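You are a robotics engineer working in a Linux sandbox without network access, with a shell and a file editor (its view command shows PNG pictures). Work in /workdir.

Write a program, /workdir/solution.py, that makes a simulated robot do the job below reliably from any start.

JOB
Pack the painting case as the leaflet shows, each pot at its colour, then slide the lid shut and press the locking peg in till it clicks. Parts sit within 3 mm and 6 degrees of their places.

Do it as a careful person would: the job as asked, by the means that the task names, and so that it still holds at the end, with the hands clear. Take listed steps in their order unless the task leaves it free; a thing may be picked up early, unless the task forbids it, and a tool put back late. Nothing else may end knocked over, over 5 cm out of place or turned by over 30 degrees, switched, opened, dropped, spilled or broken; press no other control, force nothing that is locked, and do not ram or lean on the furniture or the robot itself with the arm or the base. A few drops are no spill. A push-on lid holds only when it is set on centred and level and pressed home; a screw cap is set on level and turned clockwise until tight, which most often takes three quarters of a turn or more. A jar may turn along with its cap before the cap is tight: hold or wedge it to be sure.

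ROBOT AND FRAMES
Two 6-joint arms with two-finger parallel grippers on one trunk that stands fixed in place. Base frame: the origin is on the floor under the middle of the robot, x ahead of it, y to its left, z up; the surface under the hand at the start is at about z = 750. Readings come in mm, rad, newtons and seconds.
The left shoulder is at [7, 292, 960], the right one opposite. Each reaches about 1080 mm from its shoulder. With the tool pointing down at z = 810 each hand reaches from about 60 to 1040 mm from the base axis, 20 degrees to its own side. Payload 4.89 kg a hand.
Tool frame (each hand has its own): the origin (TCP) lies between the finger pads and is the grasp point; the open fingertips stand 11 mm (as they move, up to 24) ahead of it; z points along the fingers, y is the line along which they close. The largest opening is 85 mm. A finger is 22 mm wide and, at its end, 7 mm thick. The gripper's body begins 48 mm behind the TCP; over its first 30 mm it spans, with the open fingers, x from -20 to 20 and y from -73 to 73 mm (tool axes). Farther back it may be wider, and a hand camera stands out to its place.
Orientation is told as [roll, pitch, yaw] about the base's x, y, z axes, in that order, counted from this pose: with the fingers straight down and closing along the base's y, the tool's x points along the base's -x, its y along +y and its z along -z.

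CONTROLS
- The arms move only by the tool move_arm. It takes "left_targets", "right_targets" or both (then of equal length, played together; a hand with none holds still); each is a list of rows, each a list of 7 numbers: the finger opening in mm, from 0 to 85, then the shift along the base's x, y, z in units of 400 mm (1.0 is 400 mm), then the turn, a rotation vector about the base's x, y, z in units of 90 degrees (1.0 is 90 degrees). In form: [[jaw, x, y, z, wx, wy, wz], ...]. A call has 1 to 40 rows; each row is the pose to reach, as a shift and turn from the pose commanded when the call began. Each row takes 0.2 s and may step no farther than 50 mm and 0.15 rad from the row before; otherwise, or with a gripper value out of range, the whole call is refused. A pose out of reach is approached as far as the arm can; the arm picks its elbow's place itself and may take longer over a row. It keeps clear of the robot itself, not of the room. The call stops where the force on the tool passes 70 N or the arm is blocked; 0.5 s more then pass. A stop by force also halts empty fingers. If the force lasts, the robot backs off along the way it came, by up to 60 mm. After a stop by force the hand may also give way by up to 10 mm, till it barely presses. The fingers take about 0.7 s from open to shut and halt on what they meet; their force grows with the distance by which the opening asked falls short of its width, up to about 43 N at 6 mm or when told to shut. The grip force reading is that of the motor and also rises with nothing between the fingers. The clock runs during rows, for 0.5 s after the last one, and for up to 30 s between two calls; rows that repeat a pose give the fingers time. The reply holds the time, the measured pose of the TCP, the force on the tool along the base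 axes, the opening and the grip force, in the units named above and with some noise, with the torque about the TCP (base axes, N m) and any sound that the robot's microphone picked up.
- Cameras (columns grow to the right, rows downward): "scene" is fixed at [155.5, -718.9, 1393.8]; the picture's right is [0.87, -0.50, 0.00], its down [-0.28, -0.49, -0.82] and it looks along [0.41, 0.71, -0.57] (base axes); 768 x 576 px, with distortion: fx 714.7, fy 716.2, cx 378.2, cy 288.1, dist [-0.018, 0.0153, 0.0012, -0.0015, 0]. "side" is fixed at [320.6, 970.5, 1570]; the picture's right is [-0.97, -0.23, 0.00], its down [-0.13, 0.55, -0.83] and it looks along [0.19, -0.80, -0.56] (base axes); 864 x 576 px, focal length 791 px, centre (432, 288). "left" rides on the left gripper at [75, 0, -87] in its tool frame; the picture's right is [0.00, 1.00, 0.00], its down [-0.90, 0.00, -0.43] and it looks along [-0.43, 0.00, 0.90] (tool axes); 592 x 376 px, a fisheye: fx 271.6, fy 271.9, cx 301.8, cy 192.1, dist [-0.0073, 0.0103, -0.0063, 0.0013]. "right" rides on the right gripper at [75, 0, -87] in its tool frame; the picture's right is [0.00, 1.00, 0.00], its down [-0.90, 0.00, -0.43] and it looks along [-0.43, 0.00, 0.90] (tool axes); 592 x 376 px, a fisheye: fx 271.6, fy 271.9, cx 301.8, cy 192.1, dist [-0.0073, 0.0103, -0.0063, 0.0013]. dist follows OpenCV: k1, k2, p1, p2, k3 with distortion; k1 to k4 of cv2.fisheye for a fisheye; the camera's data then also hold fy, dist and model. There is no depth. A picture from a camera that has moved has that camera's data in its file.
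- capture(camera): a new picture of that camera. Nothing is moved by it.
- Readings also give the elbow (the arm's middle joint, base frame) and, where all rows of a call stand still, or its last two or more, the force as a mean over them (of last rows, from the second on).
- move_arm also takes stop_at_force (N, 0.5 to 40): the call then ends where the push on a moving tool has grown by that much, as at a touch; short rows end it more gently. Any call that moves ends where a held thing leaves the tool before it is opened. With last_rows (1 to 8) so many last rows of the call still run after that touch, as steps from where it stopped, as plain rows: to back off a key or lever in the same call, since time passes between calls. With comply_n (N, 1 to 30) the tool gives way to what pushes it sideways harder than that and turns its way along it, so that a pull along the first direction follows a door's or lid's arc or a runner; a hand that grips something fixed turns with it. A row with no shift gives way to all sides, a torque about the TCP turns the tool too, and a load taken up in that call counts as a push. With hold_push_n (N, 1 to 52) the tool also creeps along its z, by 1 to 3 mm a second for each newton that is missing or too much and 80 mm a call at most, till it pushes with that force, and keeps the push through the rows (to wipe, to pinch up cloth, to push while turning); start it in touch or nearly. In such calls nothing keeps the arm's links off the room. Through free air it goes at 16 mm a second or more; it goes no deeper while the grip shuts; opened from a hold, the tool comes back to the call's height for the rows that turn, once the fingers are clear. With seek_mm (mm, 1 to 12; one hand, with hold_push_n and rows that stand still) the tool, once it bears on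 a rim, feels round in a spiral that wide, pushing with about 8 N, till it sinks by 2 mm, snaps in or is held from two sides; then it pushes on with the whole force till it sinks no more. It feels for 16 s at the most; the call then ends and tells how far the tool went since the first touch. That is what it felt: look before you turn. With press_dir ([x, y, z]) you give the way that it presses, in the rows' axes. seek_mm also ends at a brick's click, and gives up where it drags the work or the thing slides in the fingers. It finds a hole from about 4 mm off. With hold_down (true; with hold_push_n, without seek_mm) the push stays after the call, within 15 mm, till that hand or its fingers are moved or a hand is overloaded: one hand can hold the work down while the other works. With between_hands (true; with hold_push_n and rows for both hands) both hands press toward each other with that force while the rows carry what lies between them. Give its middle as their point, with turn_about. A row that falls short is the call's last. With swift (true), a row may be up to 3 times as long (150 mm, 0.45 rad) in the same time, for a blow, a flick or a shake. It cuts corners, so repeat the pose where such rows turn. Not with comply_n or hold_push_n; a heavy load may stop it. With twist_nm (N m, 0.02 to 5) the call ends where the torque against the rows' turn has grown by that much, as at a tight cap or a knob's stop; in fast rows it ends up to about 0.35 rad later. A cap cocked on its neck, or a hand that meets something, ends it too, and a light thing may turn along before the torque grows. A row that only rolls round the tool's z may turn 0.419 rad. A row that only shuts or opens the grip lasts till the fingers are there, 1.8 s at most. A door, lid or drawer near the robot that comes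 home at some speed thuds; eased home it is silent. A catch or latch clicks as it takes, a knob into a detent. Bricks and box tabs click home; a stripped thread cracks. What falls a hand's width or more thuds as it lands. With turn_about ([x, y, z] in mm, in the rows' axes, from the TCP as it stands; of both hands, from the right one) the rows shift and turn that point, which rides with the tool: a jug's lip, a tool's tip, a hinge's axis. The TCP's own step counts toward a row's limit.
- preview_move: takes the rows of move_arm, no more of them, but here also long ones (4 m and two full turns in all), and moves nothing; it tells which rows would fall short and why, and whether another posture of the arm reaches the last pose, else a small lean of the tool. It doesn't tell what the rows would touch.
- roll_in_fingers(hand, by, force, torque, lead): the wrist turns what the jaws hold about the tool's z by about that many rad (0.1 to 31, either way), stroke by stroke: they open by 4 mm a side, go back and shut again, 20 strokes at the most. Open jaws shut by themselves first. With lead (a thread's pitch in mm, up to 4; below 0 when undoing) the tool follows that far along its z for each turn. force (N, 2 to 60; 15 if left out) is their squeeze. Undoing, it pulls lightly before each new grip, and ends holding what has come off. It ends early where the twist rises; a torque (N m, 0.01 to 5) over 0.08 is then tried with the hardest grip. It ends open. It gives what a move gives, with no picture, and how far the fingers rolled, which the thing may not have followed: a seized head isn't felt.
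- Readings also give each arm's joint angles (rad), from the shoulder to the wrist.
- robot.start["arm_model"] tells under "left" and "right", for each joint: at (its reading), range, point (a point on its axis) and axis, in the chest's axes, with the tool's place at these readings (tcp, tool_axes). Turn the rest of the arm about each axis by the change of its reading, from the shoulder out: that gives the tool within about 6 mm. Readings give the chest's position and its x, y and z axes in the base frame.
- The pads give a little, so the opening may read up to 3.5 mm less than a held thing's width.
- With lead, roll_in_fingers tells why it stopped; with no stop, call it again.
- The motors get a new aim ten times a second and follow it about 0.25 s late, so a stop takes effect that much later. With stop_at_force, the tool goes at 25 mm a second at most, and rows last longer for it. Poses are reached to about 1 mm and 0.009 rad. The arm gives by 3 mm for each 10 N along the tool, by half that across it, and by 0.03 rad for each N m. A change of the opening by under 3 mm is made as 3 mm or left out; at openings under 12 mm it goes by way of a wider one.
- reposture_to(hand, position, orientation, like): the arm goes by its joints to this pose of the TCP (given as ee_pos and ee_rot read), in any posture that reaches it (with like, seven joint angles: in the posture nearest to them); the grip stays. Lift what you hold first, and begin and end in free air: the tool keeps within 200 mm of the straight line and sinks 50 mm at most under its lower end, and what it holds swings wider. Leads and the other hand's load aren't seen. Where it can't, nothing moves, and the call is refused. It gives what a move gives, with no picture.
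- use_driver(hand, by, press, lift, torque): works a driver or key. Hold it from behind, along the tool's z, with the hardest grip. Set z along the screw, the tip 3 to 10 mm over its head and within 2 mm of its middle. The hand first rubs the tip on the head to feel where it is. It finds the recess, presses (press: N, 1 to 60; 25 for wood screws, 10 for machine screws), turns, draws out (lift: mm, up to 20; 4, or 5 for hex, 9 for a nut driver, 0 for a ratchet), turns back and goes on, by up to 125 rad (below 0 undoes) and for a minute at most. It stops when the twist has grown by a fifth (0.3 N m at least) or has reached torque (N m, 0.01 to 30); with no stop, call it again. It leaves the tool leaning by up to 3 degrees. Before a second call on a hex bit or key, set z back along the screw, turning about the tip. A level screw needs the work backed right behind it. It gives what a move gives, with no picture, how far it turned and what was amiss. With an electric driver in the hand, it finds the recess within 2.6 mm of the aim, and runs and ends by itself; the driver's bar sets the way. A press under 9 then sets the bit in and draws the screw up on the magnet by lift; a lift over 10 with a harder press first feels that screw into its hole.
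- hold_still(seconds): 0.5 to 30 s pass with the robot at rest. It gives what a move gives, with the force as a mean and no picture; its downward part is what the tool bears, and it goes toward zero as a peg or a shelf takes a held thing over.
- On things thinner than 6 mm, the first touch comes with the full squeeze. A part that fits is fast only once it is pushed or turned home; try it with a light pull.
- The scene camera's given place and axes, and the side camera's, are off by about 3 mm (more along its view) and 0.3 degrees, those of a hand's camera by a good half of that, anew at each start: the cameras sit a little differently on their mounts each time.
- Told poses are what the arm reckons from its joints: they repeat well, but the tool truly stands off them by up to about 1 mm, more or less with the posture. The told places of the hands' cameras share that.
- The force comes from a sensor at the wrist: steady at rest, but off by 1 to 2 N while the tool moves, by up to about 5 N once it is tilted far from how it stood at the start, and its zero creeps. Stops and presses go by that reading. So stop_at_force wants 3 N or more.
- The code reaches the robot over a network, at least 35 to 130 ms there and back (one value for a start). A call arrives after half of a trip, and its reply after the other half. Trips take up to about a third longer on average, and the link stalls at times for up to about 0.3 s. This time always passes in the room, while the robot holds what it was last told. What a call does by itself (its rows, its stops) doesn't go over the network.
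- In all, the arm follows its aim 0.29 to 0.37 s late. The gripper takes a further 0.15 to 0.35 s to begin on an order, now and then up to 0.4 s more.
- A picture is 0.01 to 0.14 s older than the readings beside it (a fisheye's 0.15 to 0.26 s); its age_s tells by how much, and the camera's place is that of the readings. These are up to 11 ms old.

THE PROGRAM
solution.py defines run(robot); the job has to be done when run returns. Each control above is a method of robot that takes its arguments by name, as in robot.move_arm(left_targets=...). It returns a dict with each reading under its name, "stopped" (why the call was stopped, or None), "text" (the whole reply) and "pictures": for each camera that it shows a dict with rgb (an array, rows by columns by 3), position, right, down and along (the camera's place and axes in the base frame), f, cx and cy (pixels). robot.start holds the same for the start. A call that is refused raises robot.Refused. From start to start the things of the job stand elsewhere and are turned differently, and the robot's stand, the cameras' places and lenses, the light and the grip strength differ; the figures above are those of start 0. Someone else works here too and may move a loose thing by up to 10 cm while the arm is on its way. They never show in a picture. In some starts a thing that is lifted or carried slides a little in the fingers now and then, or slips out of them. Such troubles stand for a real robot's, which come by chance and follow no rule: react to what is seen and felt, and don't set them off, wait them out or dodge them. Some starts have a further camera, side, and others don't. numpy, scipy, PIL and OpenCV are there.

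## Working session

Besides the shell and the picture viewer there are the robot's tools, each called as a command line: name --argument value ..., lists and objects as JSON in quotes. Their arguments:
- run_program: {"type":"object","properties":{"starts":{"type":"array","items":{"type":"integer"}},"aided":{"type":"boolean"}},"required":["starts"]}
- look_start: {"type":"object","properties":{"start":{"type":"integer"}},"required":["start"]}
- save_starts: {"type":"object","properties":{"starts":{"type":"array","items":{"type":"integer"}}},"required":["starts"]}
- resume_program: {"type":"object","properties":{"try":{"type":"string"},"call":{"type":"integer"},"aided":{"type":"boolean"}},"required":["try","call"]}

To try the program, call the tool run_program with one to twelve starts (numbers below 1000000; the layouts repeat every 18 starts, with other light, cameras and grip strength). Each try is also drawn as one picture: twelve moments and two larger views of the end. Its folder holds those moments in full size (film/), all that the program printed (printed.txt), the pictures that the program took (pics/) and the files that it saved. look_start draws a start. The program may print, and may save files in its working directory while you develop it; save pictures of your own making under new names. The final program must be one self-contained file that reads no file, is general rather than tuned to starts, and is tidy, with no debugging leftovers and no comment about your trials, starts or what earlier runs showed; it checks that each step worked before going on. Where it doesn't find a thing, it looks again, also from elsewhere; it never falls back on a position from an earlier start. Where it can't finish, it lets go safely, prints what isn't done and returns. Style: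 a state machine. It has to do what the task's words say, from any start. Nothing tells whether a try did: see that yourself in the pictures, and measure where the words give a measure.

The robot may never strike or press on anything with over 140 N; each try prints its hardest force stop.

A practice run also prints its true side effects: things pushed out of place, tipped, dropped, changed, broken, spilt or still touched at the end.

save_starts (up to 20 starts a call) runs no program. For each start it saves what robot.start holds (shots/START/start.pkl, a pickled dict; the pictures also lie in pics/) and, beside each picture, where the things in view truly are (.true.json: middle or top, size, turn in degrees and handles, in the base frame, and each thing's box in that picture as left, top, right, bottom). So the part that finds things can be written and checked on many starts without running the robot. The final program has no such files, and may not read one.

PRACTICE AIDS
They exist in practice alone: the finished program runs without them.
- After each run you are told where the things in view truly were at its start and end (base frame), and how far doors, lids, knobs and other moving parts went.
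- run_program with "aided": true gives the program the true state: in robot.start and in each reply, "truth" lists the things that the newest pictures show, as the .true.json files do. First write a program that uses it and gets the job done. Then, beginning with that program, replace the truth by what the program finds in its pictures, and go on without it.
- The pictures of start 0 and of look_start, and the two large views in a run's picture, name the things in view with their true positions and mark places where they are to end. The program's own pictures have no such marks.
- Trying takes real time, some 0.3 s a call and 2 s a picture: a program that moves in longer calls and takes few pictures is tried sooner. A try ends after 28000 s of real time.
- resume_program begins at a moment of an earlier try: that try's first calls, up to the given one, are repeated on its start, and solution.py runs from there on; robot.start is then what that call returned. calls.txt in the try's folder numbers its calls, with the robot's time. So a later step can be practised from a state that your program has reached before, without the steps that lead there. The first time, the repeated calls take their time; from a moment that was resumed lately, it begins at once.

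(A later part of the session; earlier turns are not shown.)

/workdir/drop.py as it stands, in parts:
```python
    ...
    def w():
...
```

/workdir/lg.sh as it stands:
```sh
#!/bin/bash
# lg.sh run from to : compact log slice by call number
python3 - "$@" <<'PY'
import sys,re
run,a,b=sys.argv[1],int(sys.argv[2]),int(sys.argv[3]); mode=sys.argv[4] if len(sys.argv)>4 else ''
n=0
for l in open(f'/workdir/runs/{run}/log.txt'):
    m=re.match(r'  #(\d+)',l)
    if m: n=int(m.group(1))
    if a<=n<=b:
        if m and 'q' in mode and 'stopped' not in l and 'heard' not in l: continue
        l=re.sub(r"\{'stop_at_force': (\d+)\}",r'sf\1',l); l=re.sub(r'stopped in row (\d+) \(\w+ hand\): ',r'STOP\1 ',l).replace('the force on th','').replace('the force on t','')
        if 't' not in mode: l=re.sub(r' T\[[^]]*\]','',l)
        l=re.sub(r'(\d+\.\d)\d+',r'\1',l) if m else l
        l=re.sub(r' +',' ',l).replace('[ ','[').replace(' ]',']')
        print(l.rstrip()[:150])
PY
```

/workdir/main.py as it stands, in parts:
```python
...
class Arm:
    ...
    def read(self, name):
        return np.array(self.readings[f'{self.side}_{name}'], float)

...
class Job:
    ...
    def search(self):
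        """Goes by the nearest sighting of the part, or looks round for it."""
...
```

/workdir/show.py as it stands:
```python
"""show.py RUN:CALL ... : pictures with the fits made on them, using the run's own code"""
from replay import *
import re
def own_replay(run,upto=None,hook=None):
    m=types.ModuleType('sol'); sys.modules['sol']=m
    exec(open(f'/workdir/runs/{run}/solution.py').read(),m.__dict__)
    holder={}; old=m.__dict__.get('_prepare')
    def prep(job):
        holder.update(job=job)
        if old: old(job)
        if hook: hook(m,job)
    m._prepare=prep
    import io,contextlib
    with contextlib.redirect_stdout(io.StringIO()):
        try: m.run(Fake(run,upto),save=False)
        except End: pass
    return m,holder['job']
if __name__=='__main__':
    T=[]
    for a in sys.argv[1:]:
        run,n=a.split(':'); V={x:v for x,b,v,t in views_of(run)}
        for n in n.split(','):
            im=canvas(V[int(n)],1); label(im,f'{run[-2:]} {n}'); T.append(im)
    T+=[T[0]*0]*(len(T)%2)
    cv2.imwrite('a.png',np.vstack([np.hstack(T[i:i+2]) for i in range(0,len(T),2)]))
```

```bash
cd /workdir && grep -n "!!\|REFUSED" runs/024_start56/log.txt | head -20; ./lg.sh 024_start56 20 75
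```

```text
91:!! rib: it slipped out of the fingers
116:!! rib: it slipped out of the fingers
160:!! rib: it does not sit in its place
194:!! rib: the fingers did not close on it
222:!! rib: the fingers did not close on it
255:!! rib: the fingers did not close on it
320:!! rib: it does not sit in its place
349:!! rib: the fingers did not close on it
379:!! rib: the fingers did not close on it
397:!! Stopping: the rib could not be put in its place
402:!! Not in place: rib, blue pot, red pot, yellow pot, green pot, candle, candle, brush, lid, peg
 #20 capture left
 calib 1.0 [565.42 -69.2 758.46] [-0.53 -1.06 1.83 0.04 0.08 -0.31]
 #21 44.1 l16 p[-77.5 219.8 213.5] r[0. 0.2 0.1] F[0.4, -0.3, 0.0] w85.3
 #22 capture left
 best white 1 2 0.96 [-166.76 247.98 18.39] z[-0. 1. -0.] x[-0. -0. -1.]
 best white 1 2 0.96 [-114.61 247.93 18.] z[-0. 1. 0.] x[0. 0. -1.]
 best pink 1 2 0.94 [-144.45 -14.65 9.66] z[-0. -0. 1.] x[1. 0. 0.]
 best brown 1 2 0.57 [-220.83 77.27 -20.16] z[0.14 -0.06 0.99] x[-0. 1. 0.06]
 best brown 1 2 0.75 [16.97 243.86 10.71] z[-0. -0.01 1.] x[-1. -0. -0.]
 best brown 1 2 0.74 [17. 193.47 10.7] z[-0.01 0.04 1.] x[-1. 0.01 -0.01]
 best brass 1 4 0.47 [-6.74 77.29 20.26] z[0.2 -0.98 -0.01] x[-0.01 0.01 -1.]
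> choose rib
> search rib
> locate rib
 #23 47.5 l8 p[14.6 141.3 116.6] r[-2.2 -0.5 -0.2] F[-0.3, 0.5, -0.1] w85.3
 #24 capture left
 best brown 1 3 0.81 [17.62 195.11 7.66] z[-0.04 0. 1.] x[-1. 0.01 -0.04]
 #25 49.9 l6 p[13.2 196.1 79.3] r[-0.2 -2.1 -0.4] F[0.1, -0.6, 0.0] w21.6
 #26 capture left
 best brown 2 5 0.8 [16.02 193.84 12.38] z[0. -0. 1.] x[-1. 0. 0.]
> grasp rib
 #27 53.5 l10 p[13.7 193.9 30.8] r[0.2 0.1 0.2] F[0.1, 0.1, -0.2] w21.6 sf5
 #28 55.0 l1 p[13.8 194.4 30.9] r[0.4 0.1 0.1] F[0.0, 2.8, 0.2] w6.1
> align rib
 #29 56.8 l5 p[13.6 194.3 87.8] r[0.2 0.1 0.1] F[0.2, -0.1, -0.7] w6.1
 #30 60.3 l14 p[20.7 -43.5 87.8] r[0. 0. 0.2] F[0.2, 0.5, -0.3] w6.1
 #31 capture left
 fit brown 0.83 [-0.1 -0.2 -0.] [-0. -0. -0.01]
 fit brown 0.87 [-1.29 -0.18 3.11] [-0.03 5.7 -0.01]
 case 1.0 [-0. -0.2 0.12 -0.08]
> enter_rib rib
 #32 61.9 l3 p[-0.2 -67.5 87.7] r[0.2 4.1 0.2] F[-0.2, 0.4, 0.1] w6.1
 #33 67.7 l25 p[0.2 -66.7 35.6] r[0. 0.2 0.2] F[-0.3, 0.6, 4.1] w6.1 sf6
> release rib
 #34 69.0 l1 p[0.3 -66.8 33.4] r[0. 0.2 0.2] F[0.0, 0.4, 0.1] w14.0
 #35 70.4 l3 p[0.0 -67.0 68.7] r[0. 0.2 0.2] F[0.4, -0.1, -0.6] w14.0
> check rib
 #36 71.3 l1 p[0.0 -66.8 78.9] r[0. 0.2 0.2] F[0.0, 0.2, -0.6] w14.0
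 #37 73.1 l5 p[-1.0 -52.2 98.5] r[-0.1 0.1 0.1] F[0.2, 0.1, -0.5] w85.3
 #38 capture left
 case 1.0 [0.24 -0.06 -0.17 0.18]
 fit brown 0.84 [0.69 -0.45 -0.04] [-0.24 0.02 0.]
> note_packed rib
> choose rib
> search rib
> locate rib
 #39 76.0 l10 p[14.4 189.7 113.6] r[0.1 -0.4 0.1] F[0.1, -0.1, -0.1] w85.3
 #40 capture left
 best brown 1 3 0.8 [16.69 244.68 10.59] z[-0.02 0. 1.] x[-1. 0.01 -0.02]
 #41 78.4 l6 p[12.9 245.6 79.1] r[0.1 -1.0 0.1] F[0.1, -0.1, -0.2] w22.3
 #42 capture left
 best brown 2 5 0.81 [16.28 244.02 12.75] z[0. -0. 1.] x[-1. 0. 0.]
> grasp rib
 #43 82.1 l11 p[14.1 244.8 30.9] r[0.4 0. 0.1] F[0.2, 0.1, 0.7] w22.3 sf5
 #44 83.7 l1 p[14.2 244.9 31.0] r[0.4 -0.1 0.1] F[0.3, 0.4, 0.8] w6.1
> align rib
 #45 85.4 l5 p[14.5 244.9 88.1] r[0.4 0. 0.1] F[-0.1, 0.3, -0.5] w0.0
!! rib: it slipped out of the fingers
> recover rib
 #46 87.1 l1 p[14.6 245.0 88.0] r[0.4 0. 0.1] F[0.0, 0.1, -0.7] w22.0
 #47 89.3 l7 p[14.3 244.7 213.6] r[0.1 0.1 0.4] F[0.2, 0.1, -0.4] w85.0
 #48 capture left
 best white 1 2 0.96 [-114.83 247.83 18.43] z[0. 1. 0.] x[-0. 0. -1.]
 best pink 1 1 0.98 [-145.3 -15.27 9.48] z[-0.01 -0. 1.] x[1. -0. 0.01]
 best brown 1 3 0.66 [15.81 227.64 5.94] z[-0.01 -1. -0.02] x[1. -0.01 0.06]
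> search rib
> locate rib
 #49 93.8 l16 p[-44.6 194.1 110.3] r[-4.0 -31. 91.6] F[0.8, 0.7, 1.5] w85.0
 #50 capture left
 best brown 1 4 0.8 [15.85 229.54 9.8] z[-0.03 -0.99 -0.13] x[1. -0.03 -0.]
 #51 96.1 l6 p[13.1 189.7 76.2] r[0.1 -37.0 88.8] F[0.9, 0.7, 1.8] w62.6
 #52 capture left
 best brown 2 7 0.82 [15.68 228.98 8.53] z[-0.02 -0.92 -0.39] x[1. -0.02 -0.01]
 #53 98.5 l1 p[13.2 189.7 80.4] r[0.1 -37.1 88.8] F[0.9, 0.6, 1.2] w62.6
 #54 102.7 l17 p[13.6 229.7 77.0] r[-0.1 0. -0.7] F[0.2, 0.1, -0.2] w42.1
 #55 capture left
 best brown 3 6 0.8 [15.63 228.5 8.84] z[-0.02 -0.92 -0.39] x[1. -0.02 -0.01]
> grasp rib
 #56 107.3 l11 p[13.2 229.4 27.5] r[-0.1 0. -0.7] F[0.3, 0.0, 0.4] w42.1 sf5
 #57 109.2 l1 p[13.5 228.8 34.2] r[-0.6 -0.2 -0.6] F[-2.7, -0.2, 16.6] w14.0
> set_down rib
 #58 111.2 l6 p[13.4 229.0 89.7] r[-0.6 -0.2 -0.8] F[0.2, 0.4, -0.5] w6.1
!! rib: it slipped out of the fingers
> recover rib
 #59 112.7 l1 p[13.3 229.0 89.8] r[-0.6 -0.2 -0.8] F[0.4, 0.2, -0.6] w42.1
 #60 114.9 l7 p[14.0 228.5 213.8] r[0.1 0.1 0.4] F[0.0, 0.3, -0.6] w85.3
 #61 capture left
 best white 1 2 0.96 [-115. 247.94 17.62] z[0. 1. -0.] x[-0. -0. -1.]
 best white 1 2 0.0 [69.18 63. 14.52] z[-0.01 -1. -0.] x[0. 0. -1.]
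 best pink 1 1 0.93 [-145.32 -14.5 9.54] z[-0.01 -0.01 1.] x[1. -0. 0.01]
 best brown 1 2 0.95 [17.38 225.15 8.09] z[0.02 -0.01 1.] x[1. -0.02 -0.02]
 best brass 1 4 0.37 [-8.72 54.37 24.46] z[0.6 0.8 0.] x[-0. 0. -1.]
> search rib
> locate rib
 #62 117.7 l7 p[15.2 170.2 113.7] r[0.5 0.8 -0.5] F[0.4, 0.5, 0.1] w85.3
 #63 capture left
 best brown 1 4 0.73 [15.85 225.58 11.98] z[-0. 0.02 1.] x[1. -0.02 0.]
 #64 120.0 l6 p[13.0 227.9 79.7] r[-0.9 -0.1 -0.7] F[0.2, -0.1, 0.1] w22.0
 #65 capture left
 best brown 2 6 0.78 [15.75 225.59 11.95] z[0. -0. 1.] x[-1. 0.02 0.]
> grasp rib
 #66 123.9 l11 p[13.1 226.3 30.4] r[0. 0.1 -0.6] F[0.5, 0.1, 0.3] w22.0 sf5
 #67 125.2 l1 p[13.1 226.4 30.3] r[0. 0.1 -0.6] F[0.2, 0.3, 0.0] w6.1
> align rib
 #68 127.0 l5 p[13.2 226.2 87.9] r[0. 0.1 -0.6] F[0.6, 0.1, -0.7] w6.1
 #69 130.3 l13 p[21.0 22.7 87.6] r[0. 0.2 0.2] F[0.4, 1.0, 0.1] w6.1
 #70 capture left
 fit brown 0.7 [-0.1 -0.38 -0.01] [0. -0.01 -0.12]
 fit brown 0.71 [-0.25 -0.36 -1.57] [0. 1.36 -0.15]
 fit brown 0.72 [-0.29 -0.4 2.07] [0.04 10.31 -0.08]
 fit brown 0.69 [-0.95 -0.32 -2.49] [-0.03 -9.96 -0.14]
 fit brown 0.7 [0.48 -0.4 -0.41] [0.03 17.62 -0.04]
 fit brown 0.64 [-1.01 -0.29 -6.26] [-0.03 -13.12 -0.18]
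 case 1.0 [0.28 0.06 0.18 -0.04]
> enter_rib rib
 #71 132.0 l3 p[-1.2 -1.1 87.3] r[-0.2 -3.7 0.2] F[0.5, 0.4, -0.2] w6.1
 #72 137.7 l25 p[-2.7 -1.0 34.7] r[0.1 0.1 0.2] F[-0.5, 1.4, 4.2] w6.1 sf6
> release rib
 #73 139.7 l1 p[-2.8 -1.0 34.7] r[0.1 0.1 0.3] F[0.0, 0.6, 0.2] w14.0
 #74 141.0 l3 p[-2.5 -1.0 68.6] r[0.1 0. 0.3] F[0.5, 0.3, -0.6] w14.0
> check rib
 #75 141.9 l1 p[-2.5 -1.0 79.1] r[0.2 0.1 0.3] F[0.4, 0.1, -0.8] w14.0
```

```bash
cd /workdir && ./lg.sh 024_start56 75 125; python3 show.py 024_start56:70,77,80,82
```

```text
 #75 141.9 l1 p[-2.5 -1.0 79.1] r[0.2 0.1 0.3] F[0.4, 0.1, -0.8] w14.0
 #76 143.7 l5 p[-1.2 13.5 98.6] r[0. 0. 0.2] F[0.3, 0.3, -0.4] w85.0
 #77 capture left
 case 1.0 [-1.17 -0.31 -0.16 -0.07]
 fit brown 0.63 [-3.1 -0.81 -0.02] [-0.09 0.06 1.02]
!! rib: it does not sit in its place
> recover rib
 #78 146.0 l7 p[-1.6 -1.4 213.7] r[0. 0. 0.2] F[0.4, 0.6, -0.6] w85.0
 #79 capture left
 best blue 1 4 0.89 [20.66 -266.92 13.58] z[-0.01 0.05 1.] x[0.99 -0.14 0.02]
 best yellow 1 4 0.93 [-31.72 -222.7 14.76] z[-0.01 0.05 1.] x[1. -0.06 0.01]
 best yellow 1 4 0.28 [-123.71 -255.51 10.93] z[0.97 0.24 0.01] x[0.01 0. -1.]
 best green 1 4 0.86 [32.67 -188.96 14.18] z[-0.01 0.04 1.] x[0.98 0.19 0.]
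 best white 1 2 0.97 [-115.26 250.13 16.12] z[0. 1. -0.01] x[-0. -0.01 -1.]
 best white 1 2 0.96 [-167.82 250.27 15.66] z[0. 1. 0.] x[-0. 0. -1.]
 best white 1 1 0.27 [-138.3 -5.41 13.12] z[0.03 1. -0.] x[0. -0. -1.]
 best white 1 2 0.01 [-50.95 64.46 31.7] z[0.15 0.99 -0.] x[0. -0. -1.]
 best white 1 2 0.0 [73.03 78.15 15.01] z[0. -1. -0.] x[-0. 0. -1.]
 best purple 1 2 0.75 [77.37 -255.84 7.77] z[0.02 1. -0.02] x[-0. -0.02 -1.]
 best brown 1 2 0.82 [-22.25 -2.56 18.97] z[0.03 -0. 1.] x[1. -0. -0.03]
 best brown 1 2 0.86 [-6.81 -2.55 24.86] z[0.02 -0.01 1.] x[1. -0. -0.02]
 best brass 1 4 0.84 [-110.99 -247.84 15.14] z[-0. -0.02 1.] x[1. -0.02 0.]
 best brass 1 4 0.4 [-11.2 67.6 18.71] z[0.02 -1. -0.] x[-0. 0. -1.]
> search rib
> locate rib
 #80 149.6 l7 p[-6.1 52.0 123.1] r[0.8 1.3 0.2] F[0.6, 0.1, -0.1] w85.0
 #81 capture left
 best brown 1 5 0.85 [-22.33 -3.03 28.41] z[0.01 0.27 0.96] x[-1. 0. 0.01]
 #82 152.2 l7 p[-23.0 15.0 89.0] r[-15.7 0.4 0.1] F[0.1, -0.1, -0.4] w22.7
 #83 capture left
 best brown 2 9 0.91 [21.92 -7.45 12.77] z[0.05 0.27 0.96] x[1. -0.01 -0.04]
 #84 155.3 l6 p[24.2 10.9 83.9] r[-15.9 2.5 -0.4] F[-0.5, -0.3, -0.6] w22.7
 #85 capture left
 best brown 3 9 0.84 [15.6 -2.89 28.81] z[0.18 0.26 0.95] x[-0.98 0.05 0.17]
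> grasp rib
 #86 159.8 l11 p[17.9 2.8 45.4] r[-15.7 9.9 -2.4] F[0.0, 0.2, -0.3] w22.7 sf5
 #87 161.4 l1 p[17.7 4.5 45.4] r[-15.1 9.9 -2.1] F[-0.6, 4.4, 0.2] w7.6
 #88 163.3 l1 p[17.5 4.4 45.3] r[-15.1 9.9 -2.1] F[-0.2, -0.2, -0.1] w22.3
 #89 164.7 l3 p[25.7 14.7 89.0] r[-15.7 9.8 -2.5] F[0.1, 0.1, -0.6] w22.3
!! rib: the fingers did not close on it
> recover rib
 #90 166.8 l7 p[14.2 -2.5 213.5] r[-0.1 0.1 0.2] F[0.3, 0.1, -0.4] w85.3
 #91 capture left
 best blue 1 4 0.88 [20.94 -267.27 13.16] z[-0.01 0.05 1.] x[0.99 -0.11 0.02]
 best yellow 1 4 0.92 [-31.72 -222.66 14.9] z[-0. 0.06 1.] x[1. -0.06 0.]
 best yellow 1 4 0.24 [-100.82 -246.08 13.73] z[-0.42 -0.91 -0.] x[-0. 0. -1.]
 best green 1 4 0.85 [32.79 -189.11 14.03] z[-0.01 0.04 1.] x[0.99 -0.1 0.01]
 best white 1 2 0.97 [-115.51 250.28 15.56] z[-0. 1. -0.01] x[0. -0.01 -1.]
 best white 1 2 0.0 [71.4 61.03 15.01] z[0. 1. 0.] x[-0. 0. -1.]
 best purple 1 2 0.81 [75.63 -251.78 10.33] z[0.02 1. -0.04] x[-0. -0.04 -1.]
 best brown 1 2 0.79 [-29.04 -3.45 34.33] z[0.02 -0. 1.] x[-1. -0. 0.02]
 best brown 1 2 0.9 [4.47 -3.42 35.35] z[0.03 0. 1.] x[1. 0. -0.03]
 best brass 1 4 0.31 [-13.98 45.78 32.54] z[0.02 -0. 1.] x[1. -0.06 -0.02]
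 best brass 1 4 0.86 [-110.9 -247.95 15.03] z[-0. -0.01 1.] x[1. 0.08 0.]
> search rib
> locate rib
 #92 170.3 l7 p[4.5 52.1 133.5] r[0.1 1.8 0.1] F[0.3, -0.1, 0.0] w85.3
 #93 capture left
 best brown 1 5 0.91 [1.03 -2.99 32.42] z[0.04 0.26 0.97] x[1. -0.01 -0.04]
 #94 172.7 l6 p[1.9 14.0 93.2] r[-15.0 2.0 -0.2] F[0.1, -0.2, -0.2] w22.3
 #95 capture left
 best brown 2 9 0.86 [-0.76 -2.58 33.48] z[0.02 0.26 0.97] x[1. -0. -0.01]
> grasp rib
 #96 176.7 l10 p[-1.6 3.1 50.8] r[-14.7 1.0 -0.2] F[0.2, 0.3, -0.2] w22.3 sf5
 #97 178.3 l1 p[-1.3 5.5 53.0] r[-15.0 0.9 0.2] F[-0.5, 7.4, 3.9] w0.0
 #98 180.2 l1 p[-1.3 5.7 53.2] r[-14.9 0.9 0.2] F[0.2, -0.3, -0.8] w22.0
 #99 181.6 l3 p[-1.0 14.3 94.2] r[-14.9 0.9 0.2] F[0.1, -0.3, -0.9] w22.0
!! rib: the fingers did not close on it
> recover rib
 #100 183.7 l7 p[-1.6 -1.7 213.6] r[0. 0. 0.1] F[0.1, 0.2, -0.6] w85.3
 #101 capture left
 best blue 1 4 0.87 [20.95 -267.77 13.75] z[-0.01 0.05 1.] x[1. -0.02 0.01]
 best yellow 1 4 0.92 [-31.38 -223.8 14.64] z[-0. 0.05 1.] x[1. -0.05 0.01]
 best yellow 1 4 0.19 [-117.24 -247.37 10.23] z[0. -0.01 1.] x[1. -0.02 -0.]
 best green 1 4 0.87 [32.74 -189.71 14.49] z[-0.01 0.04 1.] x[1. -0.05 0.01]
 best white 1 2 0.98 [-114.77 249.87 15.53] z[0. 1. -0.] x[-0. -0. -1.]
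 best white 1 2 0.96 [-167.35 249.66 15.65] z[0. 1. 0.] x[0. 0. -1.]
 best white 1 2 0.0 [74.04 36.17 15.] z[-0. 1. 0.] x[-0. 0. -1.]
 best white 1 2 0.01 [-49.65 67.28 31.58] z[0.15 0.99 0.] x[0. 0. -1.]
 best purple 1 2 0.76 [76.6 -255.99 8.9] z[0.02 1. -0.02] x[-0. -0.02 -1.]
 best brown 1 2 0.85 [-21.49 -3.72 27.64] z[0.01 -0. 1.] x[1. -0. -0.01]
 best brown 1 2 0.88 [-5.65 -3.84 26.27] z[0.01 -0. 1.] x[-1. -0. 0.01]
 best brass 1 4 0.45 [-8.5 62.29 29.78] z[0.58 -0.81 -0.] x[-0. 0. -1.]
 best brass 1 4 0.79 [-112.21 -258.12 5.13] z[-0.14 -0.99 -0.05] x[0.01 0.05 -1.]
> search rib
> locate rib
 #102 187.2 l7 p[-6.7 51.7 124.4] r[0. 0.1 0.1] F[0.4, -0.3, 0.1] w85.3
 #103 capture left
 best brown 1 5 0.88 [-7.88 -4.95 24.21] z[0.02 0.28 0.96] x[-1. 0.01 0.02]
 #104 189.7 l7 p[-7.5 13.7 85.2] r[-15.9 1.0 -0.5] F[0.0, 0.2, -0.6] w21.6
 #105 capture left
 best brown 2 9 0.94 [21.28 -11.88 1.22] z[-0.04 0.28 0.96] x[-1. -0.01 -0.04]
 #106 192.5 l5 p[17.0 7.2 83.8] r[-16.3 -2.2 0.8] F[-0.1, -0.3, -0.7] w21.6
 #107 capture left
 best brown 3 8 0.81 [8.19 -4.79 25.15] z[0.12 0.25 0.96] x[0.99 -0.03 -0.11]
> grasp rib
 #108 196.8 l11 p[9.5 0.6 42.7] r[-14.6 6.4 -1.4] F[0.0, 0.1, -0.1] w21.6 sf5
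 #109 198.3 l1 p[9.2 2.6 42.1] r[-13.9 6.4 -1.2] F[-0.5, 5.5, -0.5] w7.9
 #110 200.1 l1 p[9.2 2.7 42.2] r[-14.0 6.4 -1.2] F[0.0, -0.4, -0.3] w22.0
 #111 201.4 l3 p[14.5 12.6 85.8] r[-14.7 6.7 -1.7] F[-0.4, -0.1, -1.1] w22.0
!! rib: the fingers did not close on it
> recover rib
 #112 203.5 l7 p[6.8 -3.8 214.0] r[-0.1 0.1 0.2] F[0.1, 0.2, -0.5] w85.3
 #113 capture left
 best blue 1 4 0.9 [20.83 -267.7 13.48] z[-0.01 0.05 1.] x[1. 0.01 0.01]
 best yellow 1 4 0.93 [-31.61 -223.58 14.59] z[0. 0.06 1.] x[1. -0.03 0.]
 best yellow 1 4 0.22 [-119.17 -246.45 12.68] z[0.06 -1. -0.01] x[-0. 0.01 -1.]
 best green 1 4 0.83 [32.64 -189.44 14.59] z[0. 0.04 1.] x[0.98 -0.22 0.01]
 best white 1 2 0.76 [-166.79 272.81 15.61] z[-0.02 -1. 0.] x[-0. -0. -1.]
 best white 1 2 0.98 [-114.95 249.64 15.76] z[0. 1. -0.01] x[-0. -0.01 -1.]
 best white 1 2 0.0 [72.6 60.1 15.01] z[0. 1. 0.] x[-0. 0. -1.]
 best purple 1 2 0.8 [76.62 -256.28 8.46] z[0.02 1. -0.03] x[-0. -0.03 -1.]
 best brass 1 4 0.87 [-110.96 -248.7 14.94] z[-0.01 -0.02 1.] x[1. -0.06 0.]
 best brass 1 4 0.36 [-14.41 43.32 32.72] z[-0.01 0. 1.] x[0.99 -0.15 0.01]
 best brass 1 4 0.52 [-6.9 65.49 20.75] z[0.49 -0.87 -0.01] x[-0. 0.01 -1.]
> search rib
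> locate rib
 #114 206.7 l7 p[14.6 65.4 106.6] r[-14.7 6.5 -1.4] F[0.3, -0.5, 0.2] w85.3
 #115 capture left
 best brown 1 5 0.58 [6.08 -10.13 11.02] z[0. 0.15 0.99] x[-1. 0.01 0.]
 #116 209.0 l6 p[5.0 0.0 81.7] r[-8.4 0.1 -0.2] F[0.2, 0.0, -0.4] w22.3
 #117 capture left
 best brown 2 7 0.71 [-0.23 -4.99 18.64] z[0. 0.13 0.99] x[-1. -0. 0.]
> grasp rib
 #118 212.9 l12 p[-0.6 -1.6 36.3] r[-7.3 0.4 0.2] F[0.4, -0.4, 0.0] w22.3 sf5
 #119 214.7 l1 p[-0.7 -0.1 36.1] r[-6.5 0.4 0.2] F[0.9, 3.8, 0.2] w6.8
> align rib
 #120 216.5 l5 p[-0.0 -0.4 86.8] r[-6.4 0.2 0.2] F[0.1, 0.0, -4.0] w6.1
 #121 218.4 l6 p[21.6 22.5 86.8] r[0.1 0.1 0.2] F[0.2, -0.1, -3.2] w6.1
 #122 capture left
 fit brown 0.57 [0.01 -0.51 -0.] [0. -0. 0.23]
 fit brown 0.59 [-1.72 -0.43 -9.73] [0.05 14.96 -0.01]
 fit brown 0.64 [-1.78 -0.48 -7.78] [0.05 24.12 0.12]
 fit brown 0.55 [-1.57 -0.44 -12.26] [0.03 5.11 -0.15]
 fit brown 0.69 [-0.07 -0.6 -10.14] [0.01 14.44 0.31]
 fit brown 0.48 [-0.39 -0.35 -1.9] [-0.01 3.62 -0.46]
 case 0.19 [-5.76 2.26 0.1 1.4]
> enter_rib rib
 #123 220.1 l3 p[-1.1 -0.7 77.0] r[0. 5.9 0.4] F[0.1, 0.2, -2.6] w6.1
 #124 223.1 l25 p[-2.6 -0.6 60.6] r[0.1 8.0 0.2] F[0.5, 0.1, -2.4] w6.1 sf6 STOP12
> withdraw rib
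 #125 224.7 l4 p[-3.1 -0.4 85.6] r[0. 8.4 0.2] F[0.1, 0.0, -3.6] w6.1
> align ribTraceback (most recent call last):
  File "/workdir/show.py", line 23, in <module>
    im=canvas(V[int(n)],1); label(im,f'{run[-2:]} {n}'); T.append(im)
              ~^^^^^^^^
KeyError: 80
```

View /workdir/a.png

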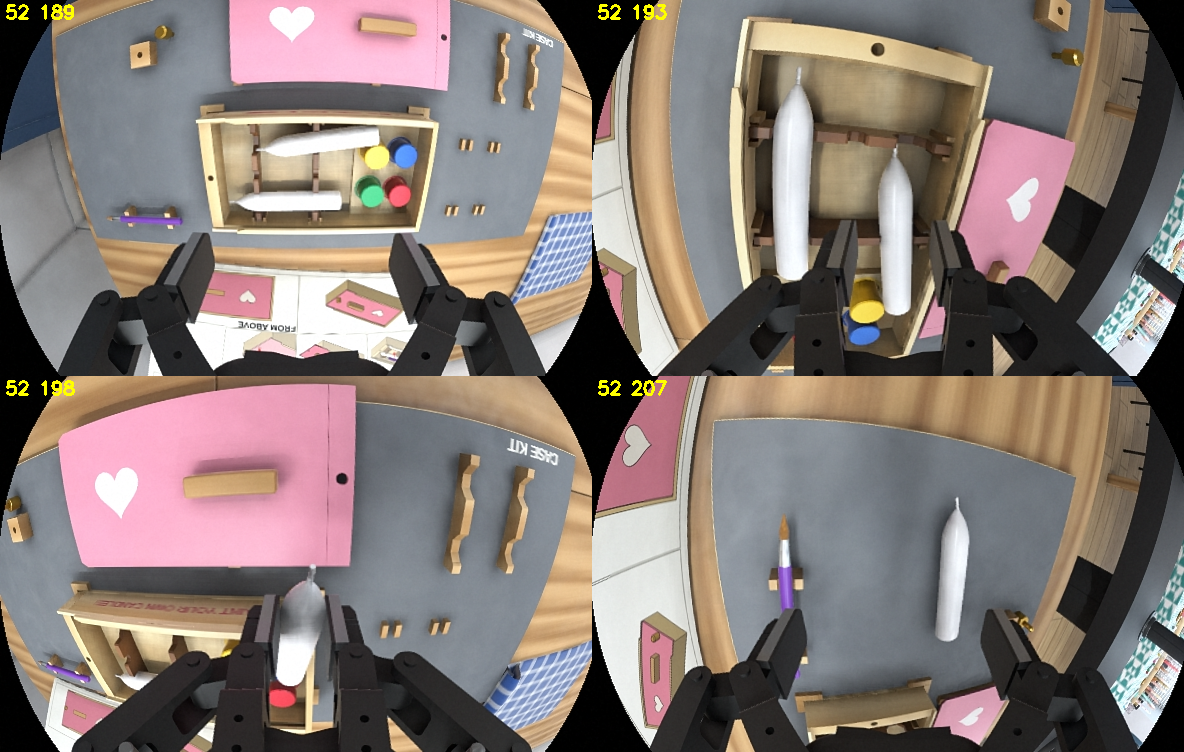

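```bash
cd /workdir && python3 show.py 024_start56:70,77,79,81,83,122; cat show.py
```

```text
"""show.py RUN:CALL ... : pictures with the fits made on them, using the run's own code"""
from replay import *
import re
def own_replay(run,upto=None,hook=None):
    m=types.ModuleType('sol'); sys.modules['sol']=m
    exec(open(f'/workdir/runs/{run}/solution.py').read(),m.__dict__)
    holder={}; old=m.__dict__.get('_prepare')
    def prep(job):
        holder.update(job=job)
        if old: old(job)
        if hook: hook(m,job)
    m._prepare=prep
    import io,contextlib
    with contextlib.redirect_stdout(io.StringIO()):
        try: m.run(Fake(run,upto),save=False)
        except End: pass
    return m,holder['job']
if __name__=='__main__':
    T=[]
    for a in sys.argv[1:]:
        run,n=a.split(':'); V={x:v for x,b,v,t in views_of(run)}
        for n in n.split(','):
            im=canvas(V[int(n)],1); label(im,f'{run[-2:]} {n}'); T.append(im)
    T+=[T[0]*0]*(len(T)%2)
    cv2.imwrite('a.png',np.vstack([np.hstack(T[i:i+2]) for i in range(0,len(T),2)]))
```

View /workdir/a.png

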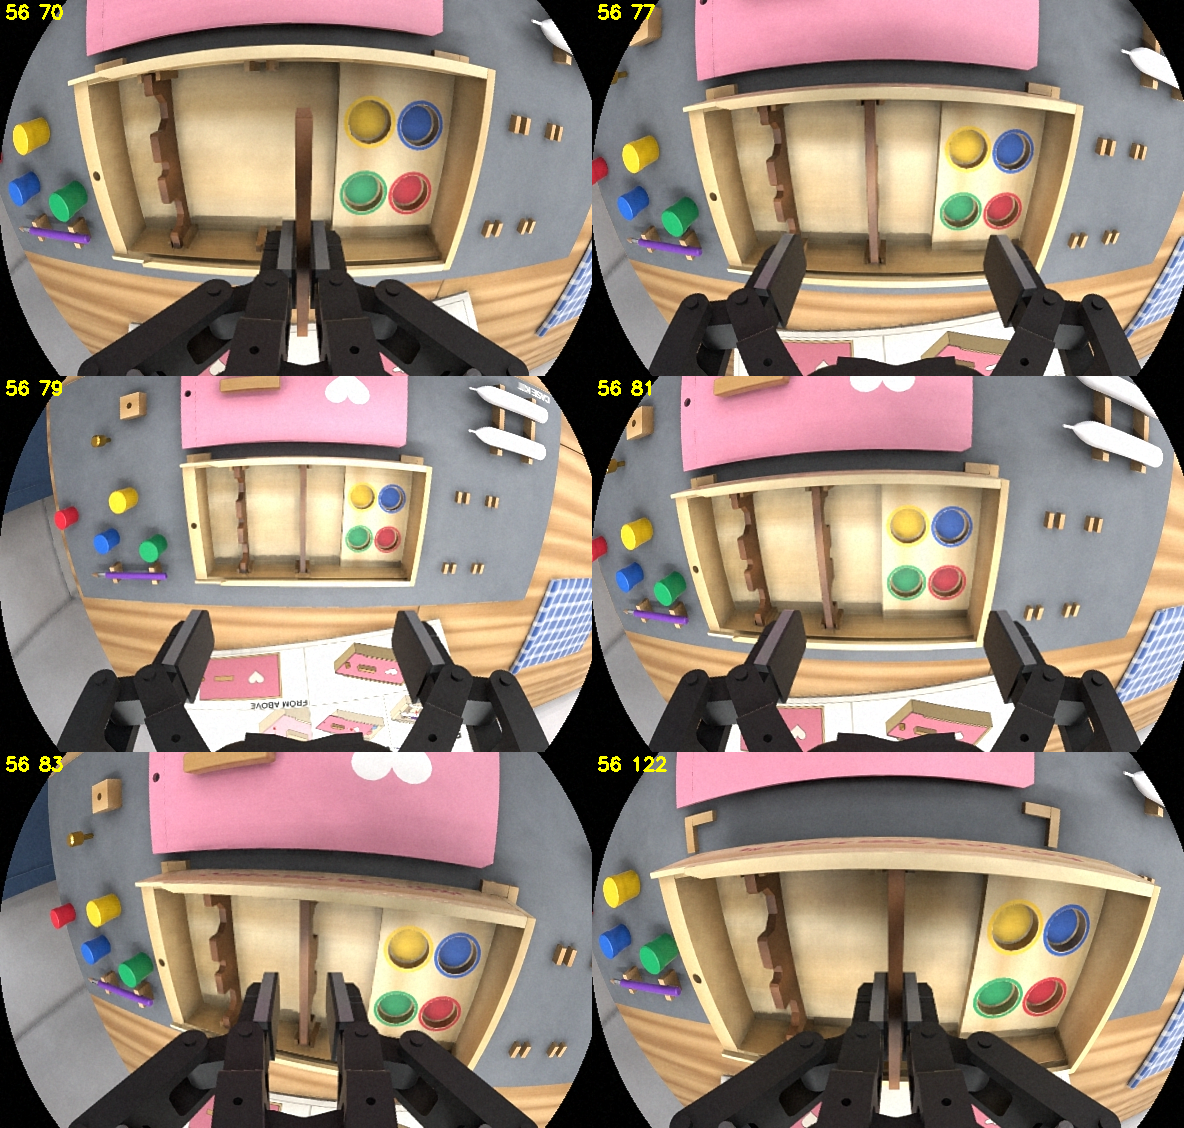

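```bash
cd /workdir && python3 - <<'E'
import glob,re
seen=set()
for f in sorted(glob.glob('runs/*/log.txt')):
    run=f.split('/')[1]
    L=open(f).read().split('\n')
    for i,l in enumerate(L):
        if 'slipped out' in l or 'not where it was' in l:
            prev=[x for x in L[max(0,i-8):i] if x.startswith('  #') and 'capture' not in x][-2:]
            st=[x for x in L[:i] if x.startswith('>')][-1]
            def p(x):
                m=re.search(r'#(\d+) ([\d.]+) (\w+) p(\[[^]]*\]).* w([\d.]+)',x); return f"#{m[1]} t{m[2]} {m[3]} {[round(float(v)) for v in m[4][1:-1].split()]} w{m[5]}" if m else x[:40]
            print(run,l[3:22],'|',st[2:14],'|',' -> '.join(map(p,prev)))
E
```

```text
007_start0 rib: it is not wher | locate rib  | #25 t53.3 l20 [-60, 1, 106] w21.6 -> #26 t55.3 l7 [-67, 2, 101] w21.6
011_start2 rib: it is not wher | locate rib  | #294 t482.7 r16 [-163, 61, 115] w85.2
011_start2 rib: it is not wher | locate rib  | #298 t491.8 r16 [-164, 77, 129] w85.2
011_start2 rib: it is not wher | locate rib  | #302 t500.6 r16 [-164, 84, 125] w85.2
011_start2 rib: it is not wher | locate rib  | #311 t522.8 r20 [-206, -3, 83] w22.0 -> #312 t524.9 r7 [-205, -3, 83] w22.0
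011_start2 rib: it is not wher | locate rib  | #331 t561.2 r7 [-211, 64, 83] w21.6 -> #333 t564.7 r7 [-212, -35, 83] w21.6
011_start2 rib: it is not wher | locate rib  | #350 t604.3 r20 [-198, 6, 88] w22.4 -> #351 t606.4 r7 [-203, -5, 83] w22.4
011_start2 rib: it is not wher | locate rib  | #355 t616.1 r16 [-170, 53, 121] w85.2
011_start2 rib: it is not wher | locate rib  | #359 t625.3 r16 [-170, 69, 122] w85.2
012_start20 peg: it is not wher | locate peg  | #186 t352.6 r20 [-47, -190, 126] w85.3 -> #187 t354.9 r7 [-55, -209, 130] w85.3
012_start20 peg: it is not wher | locate peg  | #217 t405.3 r6 [-112, -214, 94] w29.6 -> #219 t410.0 r16 [-147, -218, 100] w29.6
012_start20 peg: it is not wher | locate peg  | #245 t451.7 r7 [-74, -240, 215] w84.7 -> #247 t456.4 r16 [-52, -207, 128] w84.7
012_start20 peg: it is not wher | locate peg  | #255 t469.5 r9 [31, -260, 216] w84.7 -> #257 t472.8 r9 [-163, -190, 128] w84.7
012_start21 green pot: it is no | locate green | #101 t181.2 r10 [38, -161, 125] w84.7 -> #103 t183.4 r6 [-16, -160, 88] w42.5
012_start24 peg: it is not wher | locate peg  | #212 t395.5 r20 [-117, -161, 123] w85.2 -> #213 t397.9 r7 [-135, -176, 127] w85.2
012_start24 peg: it is not wher | locate peg  | #239 t441.1 r8 [-170, -240, 215] w85.2 -> #241 t445.8 r16 [-129, -175, 129] w85.2
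012_start24 peg: it is not wher | locate peg  | #267 t489.0 r8 [-171, -240, 215] w85.2 -> #269 t493.6 r16 [-129, -175, 129] w85.2
012_start24 peg: it is not wher | locate peg  | #295 t536.6 r8 [-170, -240, 215] w85.2 -> #297 t541.2 r16 [-129, -175, 128] w85.2
012_start24 peg: it is not wher | locate peg  | #323 t584.0 r8 [-171, -240, 215] w85.2 -> #325 t588.8 r16 [-129, -174, 129] w85.2
012_start24 peg: it is not wher | locate peg  | #351 t632.8 r8 [-170, -241, 216] w85.2 -> #353 t637.5 r16 [-129, -174, 128] w85.2
012_start24 peg: it is not wher | locate peg  | #379 t681.0 r8 [-171, -240, 215] w85.2 -> #381 t685.6 r16 [-129, -174, 128] w85.2
012_start24 peg: it is not wher | locate peg  | #407 t728.4 r8 [-171, -240, 215] w85.2 -> #409 t733.0 r16 [-129, -174, 128] w85.2
012_start24 peg: it is not wher | locate peg  | #435 t775.5 r8 [-171, -240, 215] w85.2 -> #437 t780.1 r16 [-129, -174, 129] w85.2
012_start25 peg: it is not wher | locate peg  | #184 t332.5 r20 [-135, -188, 124] w85.0 -> #185 t334.6 r7 [-155, -207, 128] w85.0
012_start25 peg: it is not wher | locate peg  | #197 t352.1 r12 [-170, -1, 215] w85.0 -> #199 t357.1 r18 [-143, -291, 128] w85.0
012_start25 peg: it is not wher | locate peg  | #227 t404.2 r16 [-148, -205, 130] w85.0 -> #229 t406.9 r6 [-210, -214, 94] w28.9
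012_start25 peg: it is not wher | locate peg  | #255 t449.0 r8 [-169, -241, 215] w85.0 -> #257 t453.8 r16 [-150, -205, 130] w85.0
012_start25 peg: it is not wher | locate peg  | #287 t503.8 r6 [-209, -215, 93] w29.2 -> #289 t507.8 r13 [-240, -211, 97] w29.2
012_start25 peg: it is not wher | locate peg  | #317 t552.6 r16 [-148, -205, 129] w85.0 -> #319 t555.2 r6 [-209, -213, 93] w29.6
012_start25 peg: it is not wher | locate peg  | #345 t597.4 r8 [-169, -240, 215] w85.0 -> #347 t602.1 r16 [-147, -206, 129] w85.0
012_start25 peg: it is not wher | locate peg  | #375 t647.9 r16 [-149, -205, 130] w85.0 -> #377 t650.6 r6 [-211, -214, 94] w29.2
012_start25 peg: it is not wher | locate peg  | #403 t692.6 r8 [-169, -241, 215] w85.0 -> #405 t697.2 r16 [-148, -206, 129] w85.0
012_start30 brush: it slipped o | insert brush | #169 t303.3 r2 [0, -29, 62] w8.0 -> #170 t305.4 r7 [1, -28, 53] w0.0
014_start31 blue pot: it is not | locate blue  | #56 t103.4 r16 [21, -341, 125] w85.1 -> #58 t105.5 r6 [-33, -343, 89] w42.6
014_start34 rib: it is not wher | locate rib  | #23 t48.6 l16 [-159, -16, 106] w85.1
015_start35 blue pot: it is not | locate blue  | #56 t106.2 r16 [-22, -341, 121] w85.2 -> #58 t108.4 r6 [35, -341, 88] w42.4
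015_start35 red pot: it slipped | align red po | #82 t150.7 r1 [-85, -320, 46] w27.6 -> #83 t152.2 r5 [-86, -320, 97] w0.0
016_start38 lid: it slipped out | align lid  | #170 t319.4 r1 [-144, -42, 39] w14.1 -> #171 t321.1 r5 [-145, -43, 88] w0.0
016_start41 rib: it slipped out | align rib  | #29 t54.4 l5 [16, 194, 88] w5.9 -> #30 t56.9 l14 [23, -41, 88] w0.0
016_start41 peg: it slipped out | align peg  | #221 t390.3 r6 [-191, -194, 112] w14.8 -> #222 t392.3 r12 [-17, -188, 112] w0.0
019_start49 blue pot: it slippe | align blue p | #83 t151.0 r5 [-33, -342, 101] w27.7 -> #84 t152.7 r18 [-29, -209, 101] w0.0
019_start49 candle: it is not w | locate candl | #161 t287.2 r20 [233, -214, 114] w85.1
022_start48 brush: it slipped o | set_down bru | #14 t400.7 r15 [-80, -272, 155] w0.0
024_start52 brush: it slipped o | set_down bru | #282 t513.2 l4 [97, 77, 77] w9.2 -> #283 t515.2 l14 [-24, 183, 93] w0.0
024_start56 rib: it slipped out | align rib  | #44 t83.7 l1 [14, 245, 31] w6.1 -> #45 t85.4 l5 [15, 245, 88] w0.0
024_start56 rib: it slipped out | set_down rib | #57 t109.2 l1 [14, 229, 34] w14.0 -> #58 t111.2 l6 [13, 229, 90] w6.1
024_start57 lid: it is not wher | locate lid  | #193 t338.6 r16 [-3, -197, 144] w84.7 -> #195 t340.8 r6 [-57, -199, 110] w31.5
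024_start57 peg: it slipped out | align peg  | #245 t445.5 r6 [-47, -298, 96] w14.8 -> #246 t448.3 r20 [-24, -254, 97] w0.0
```

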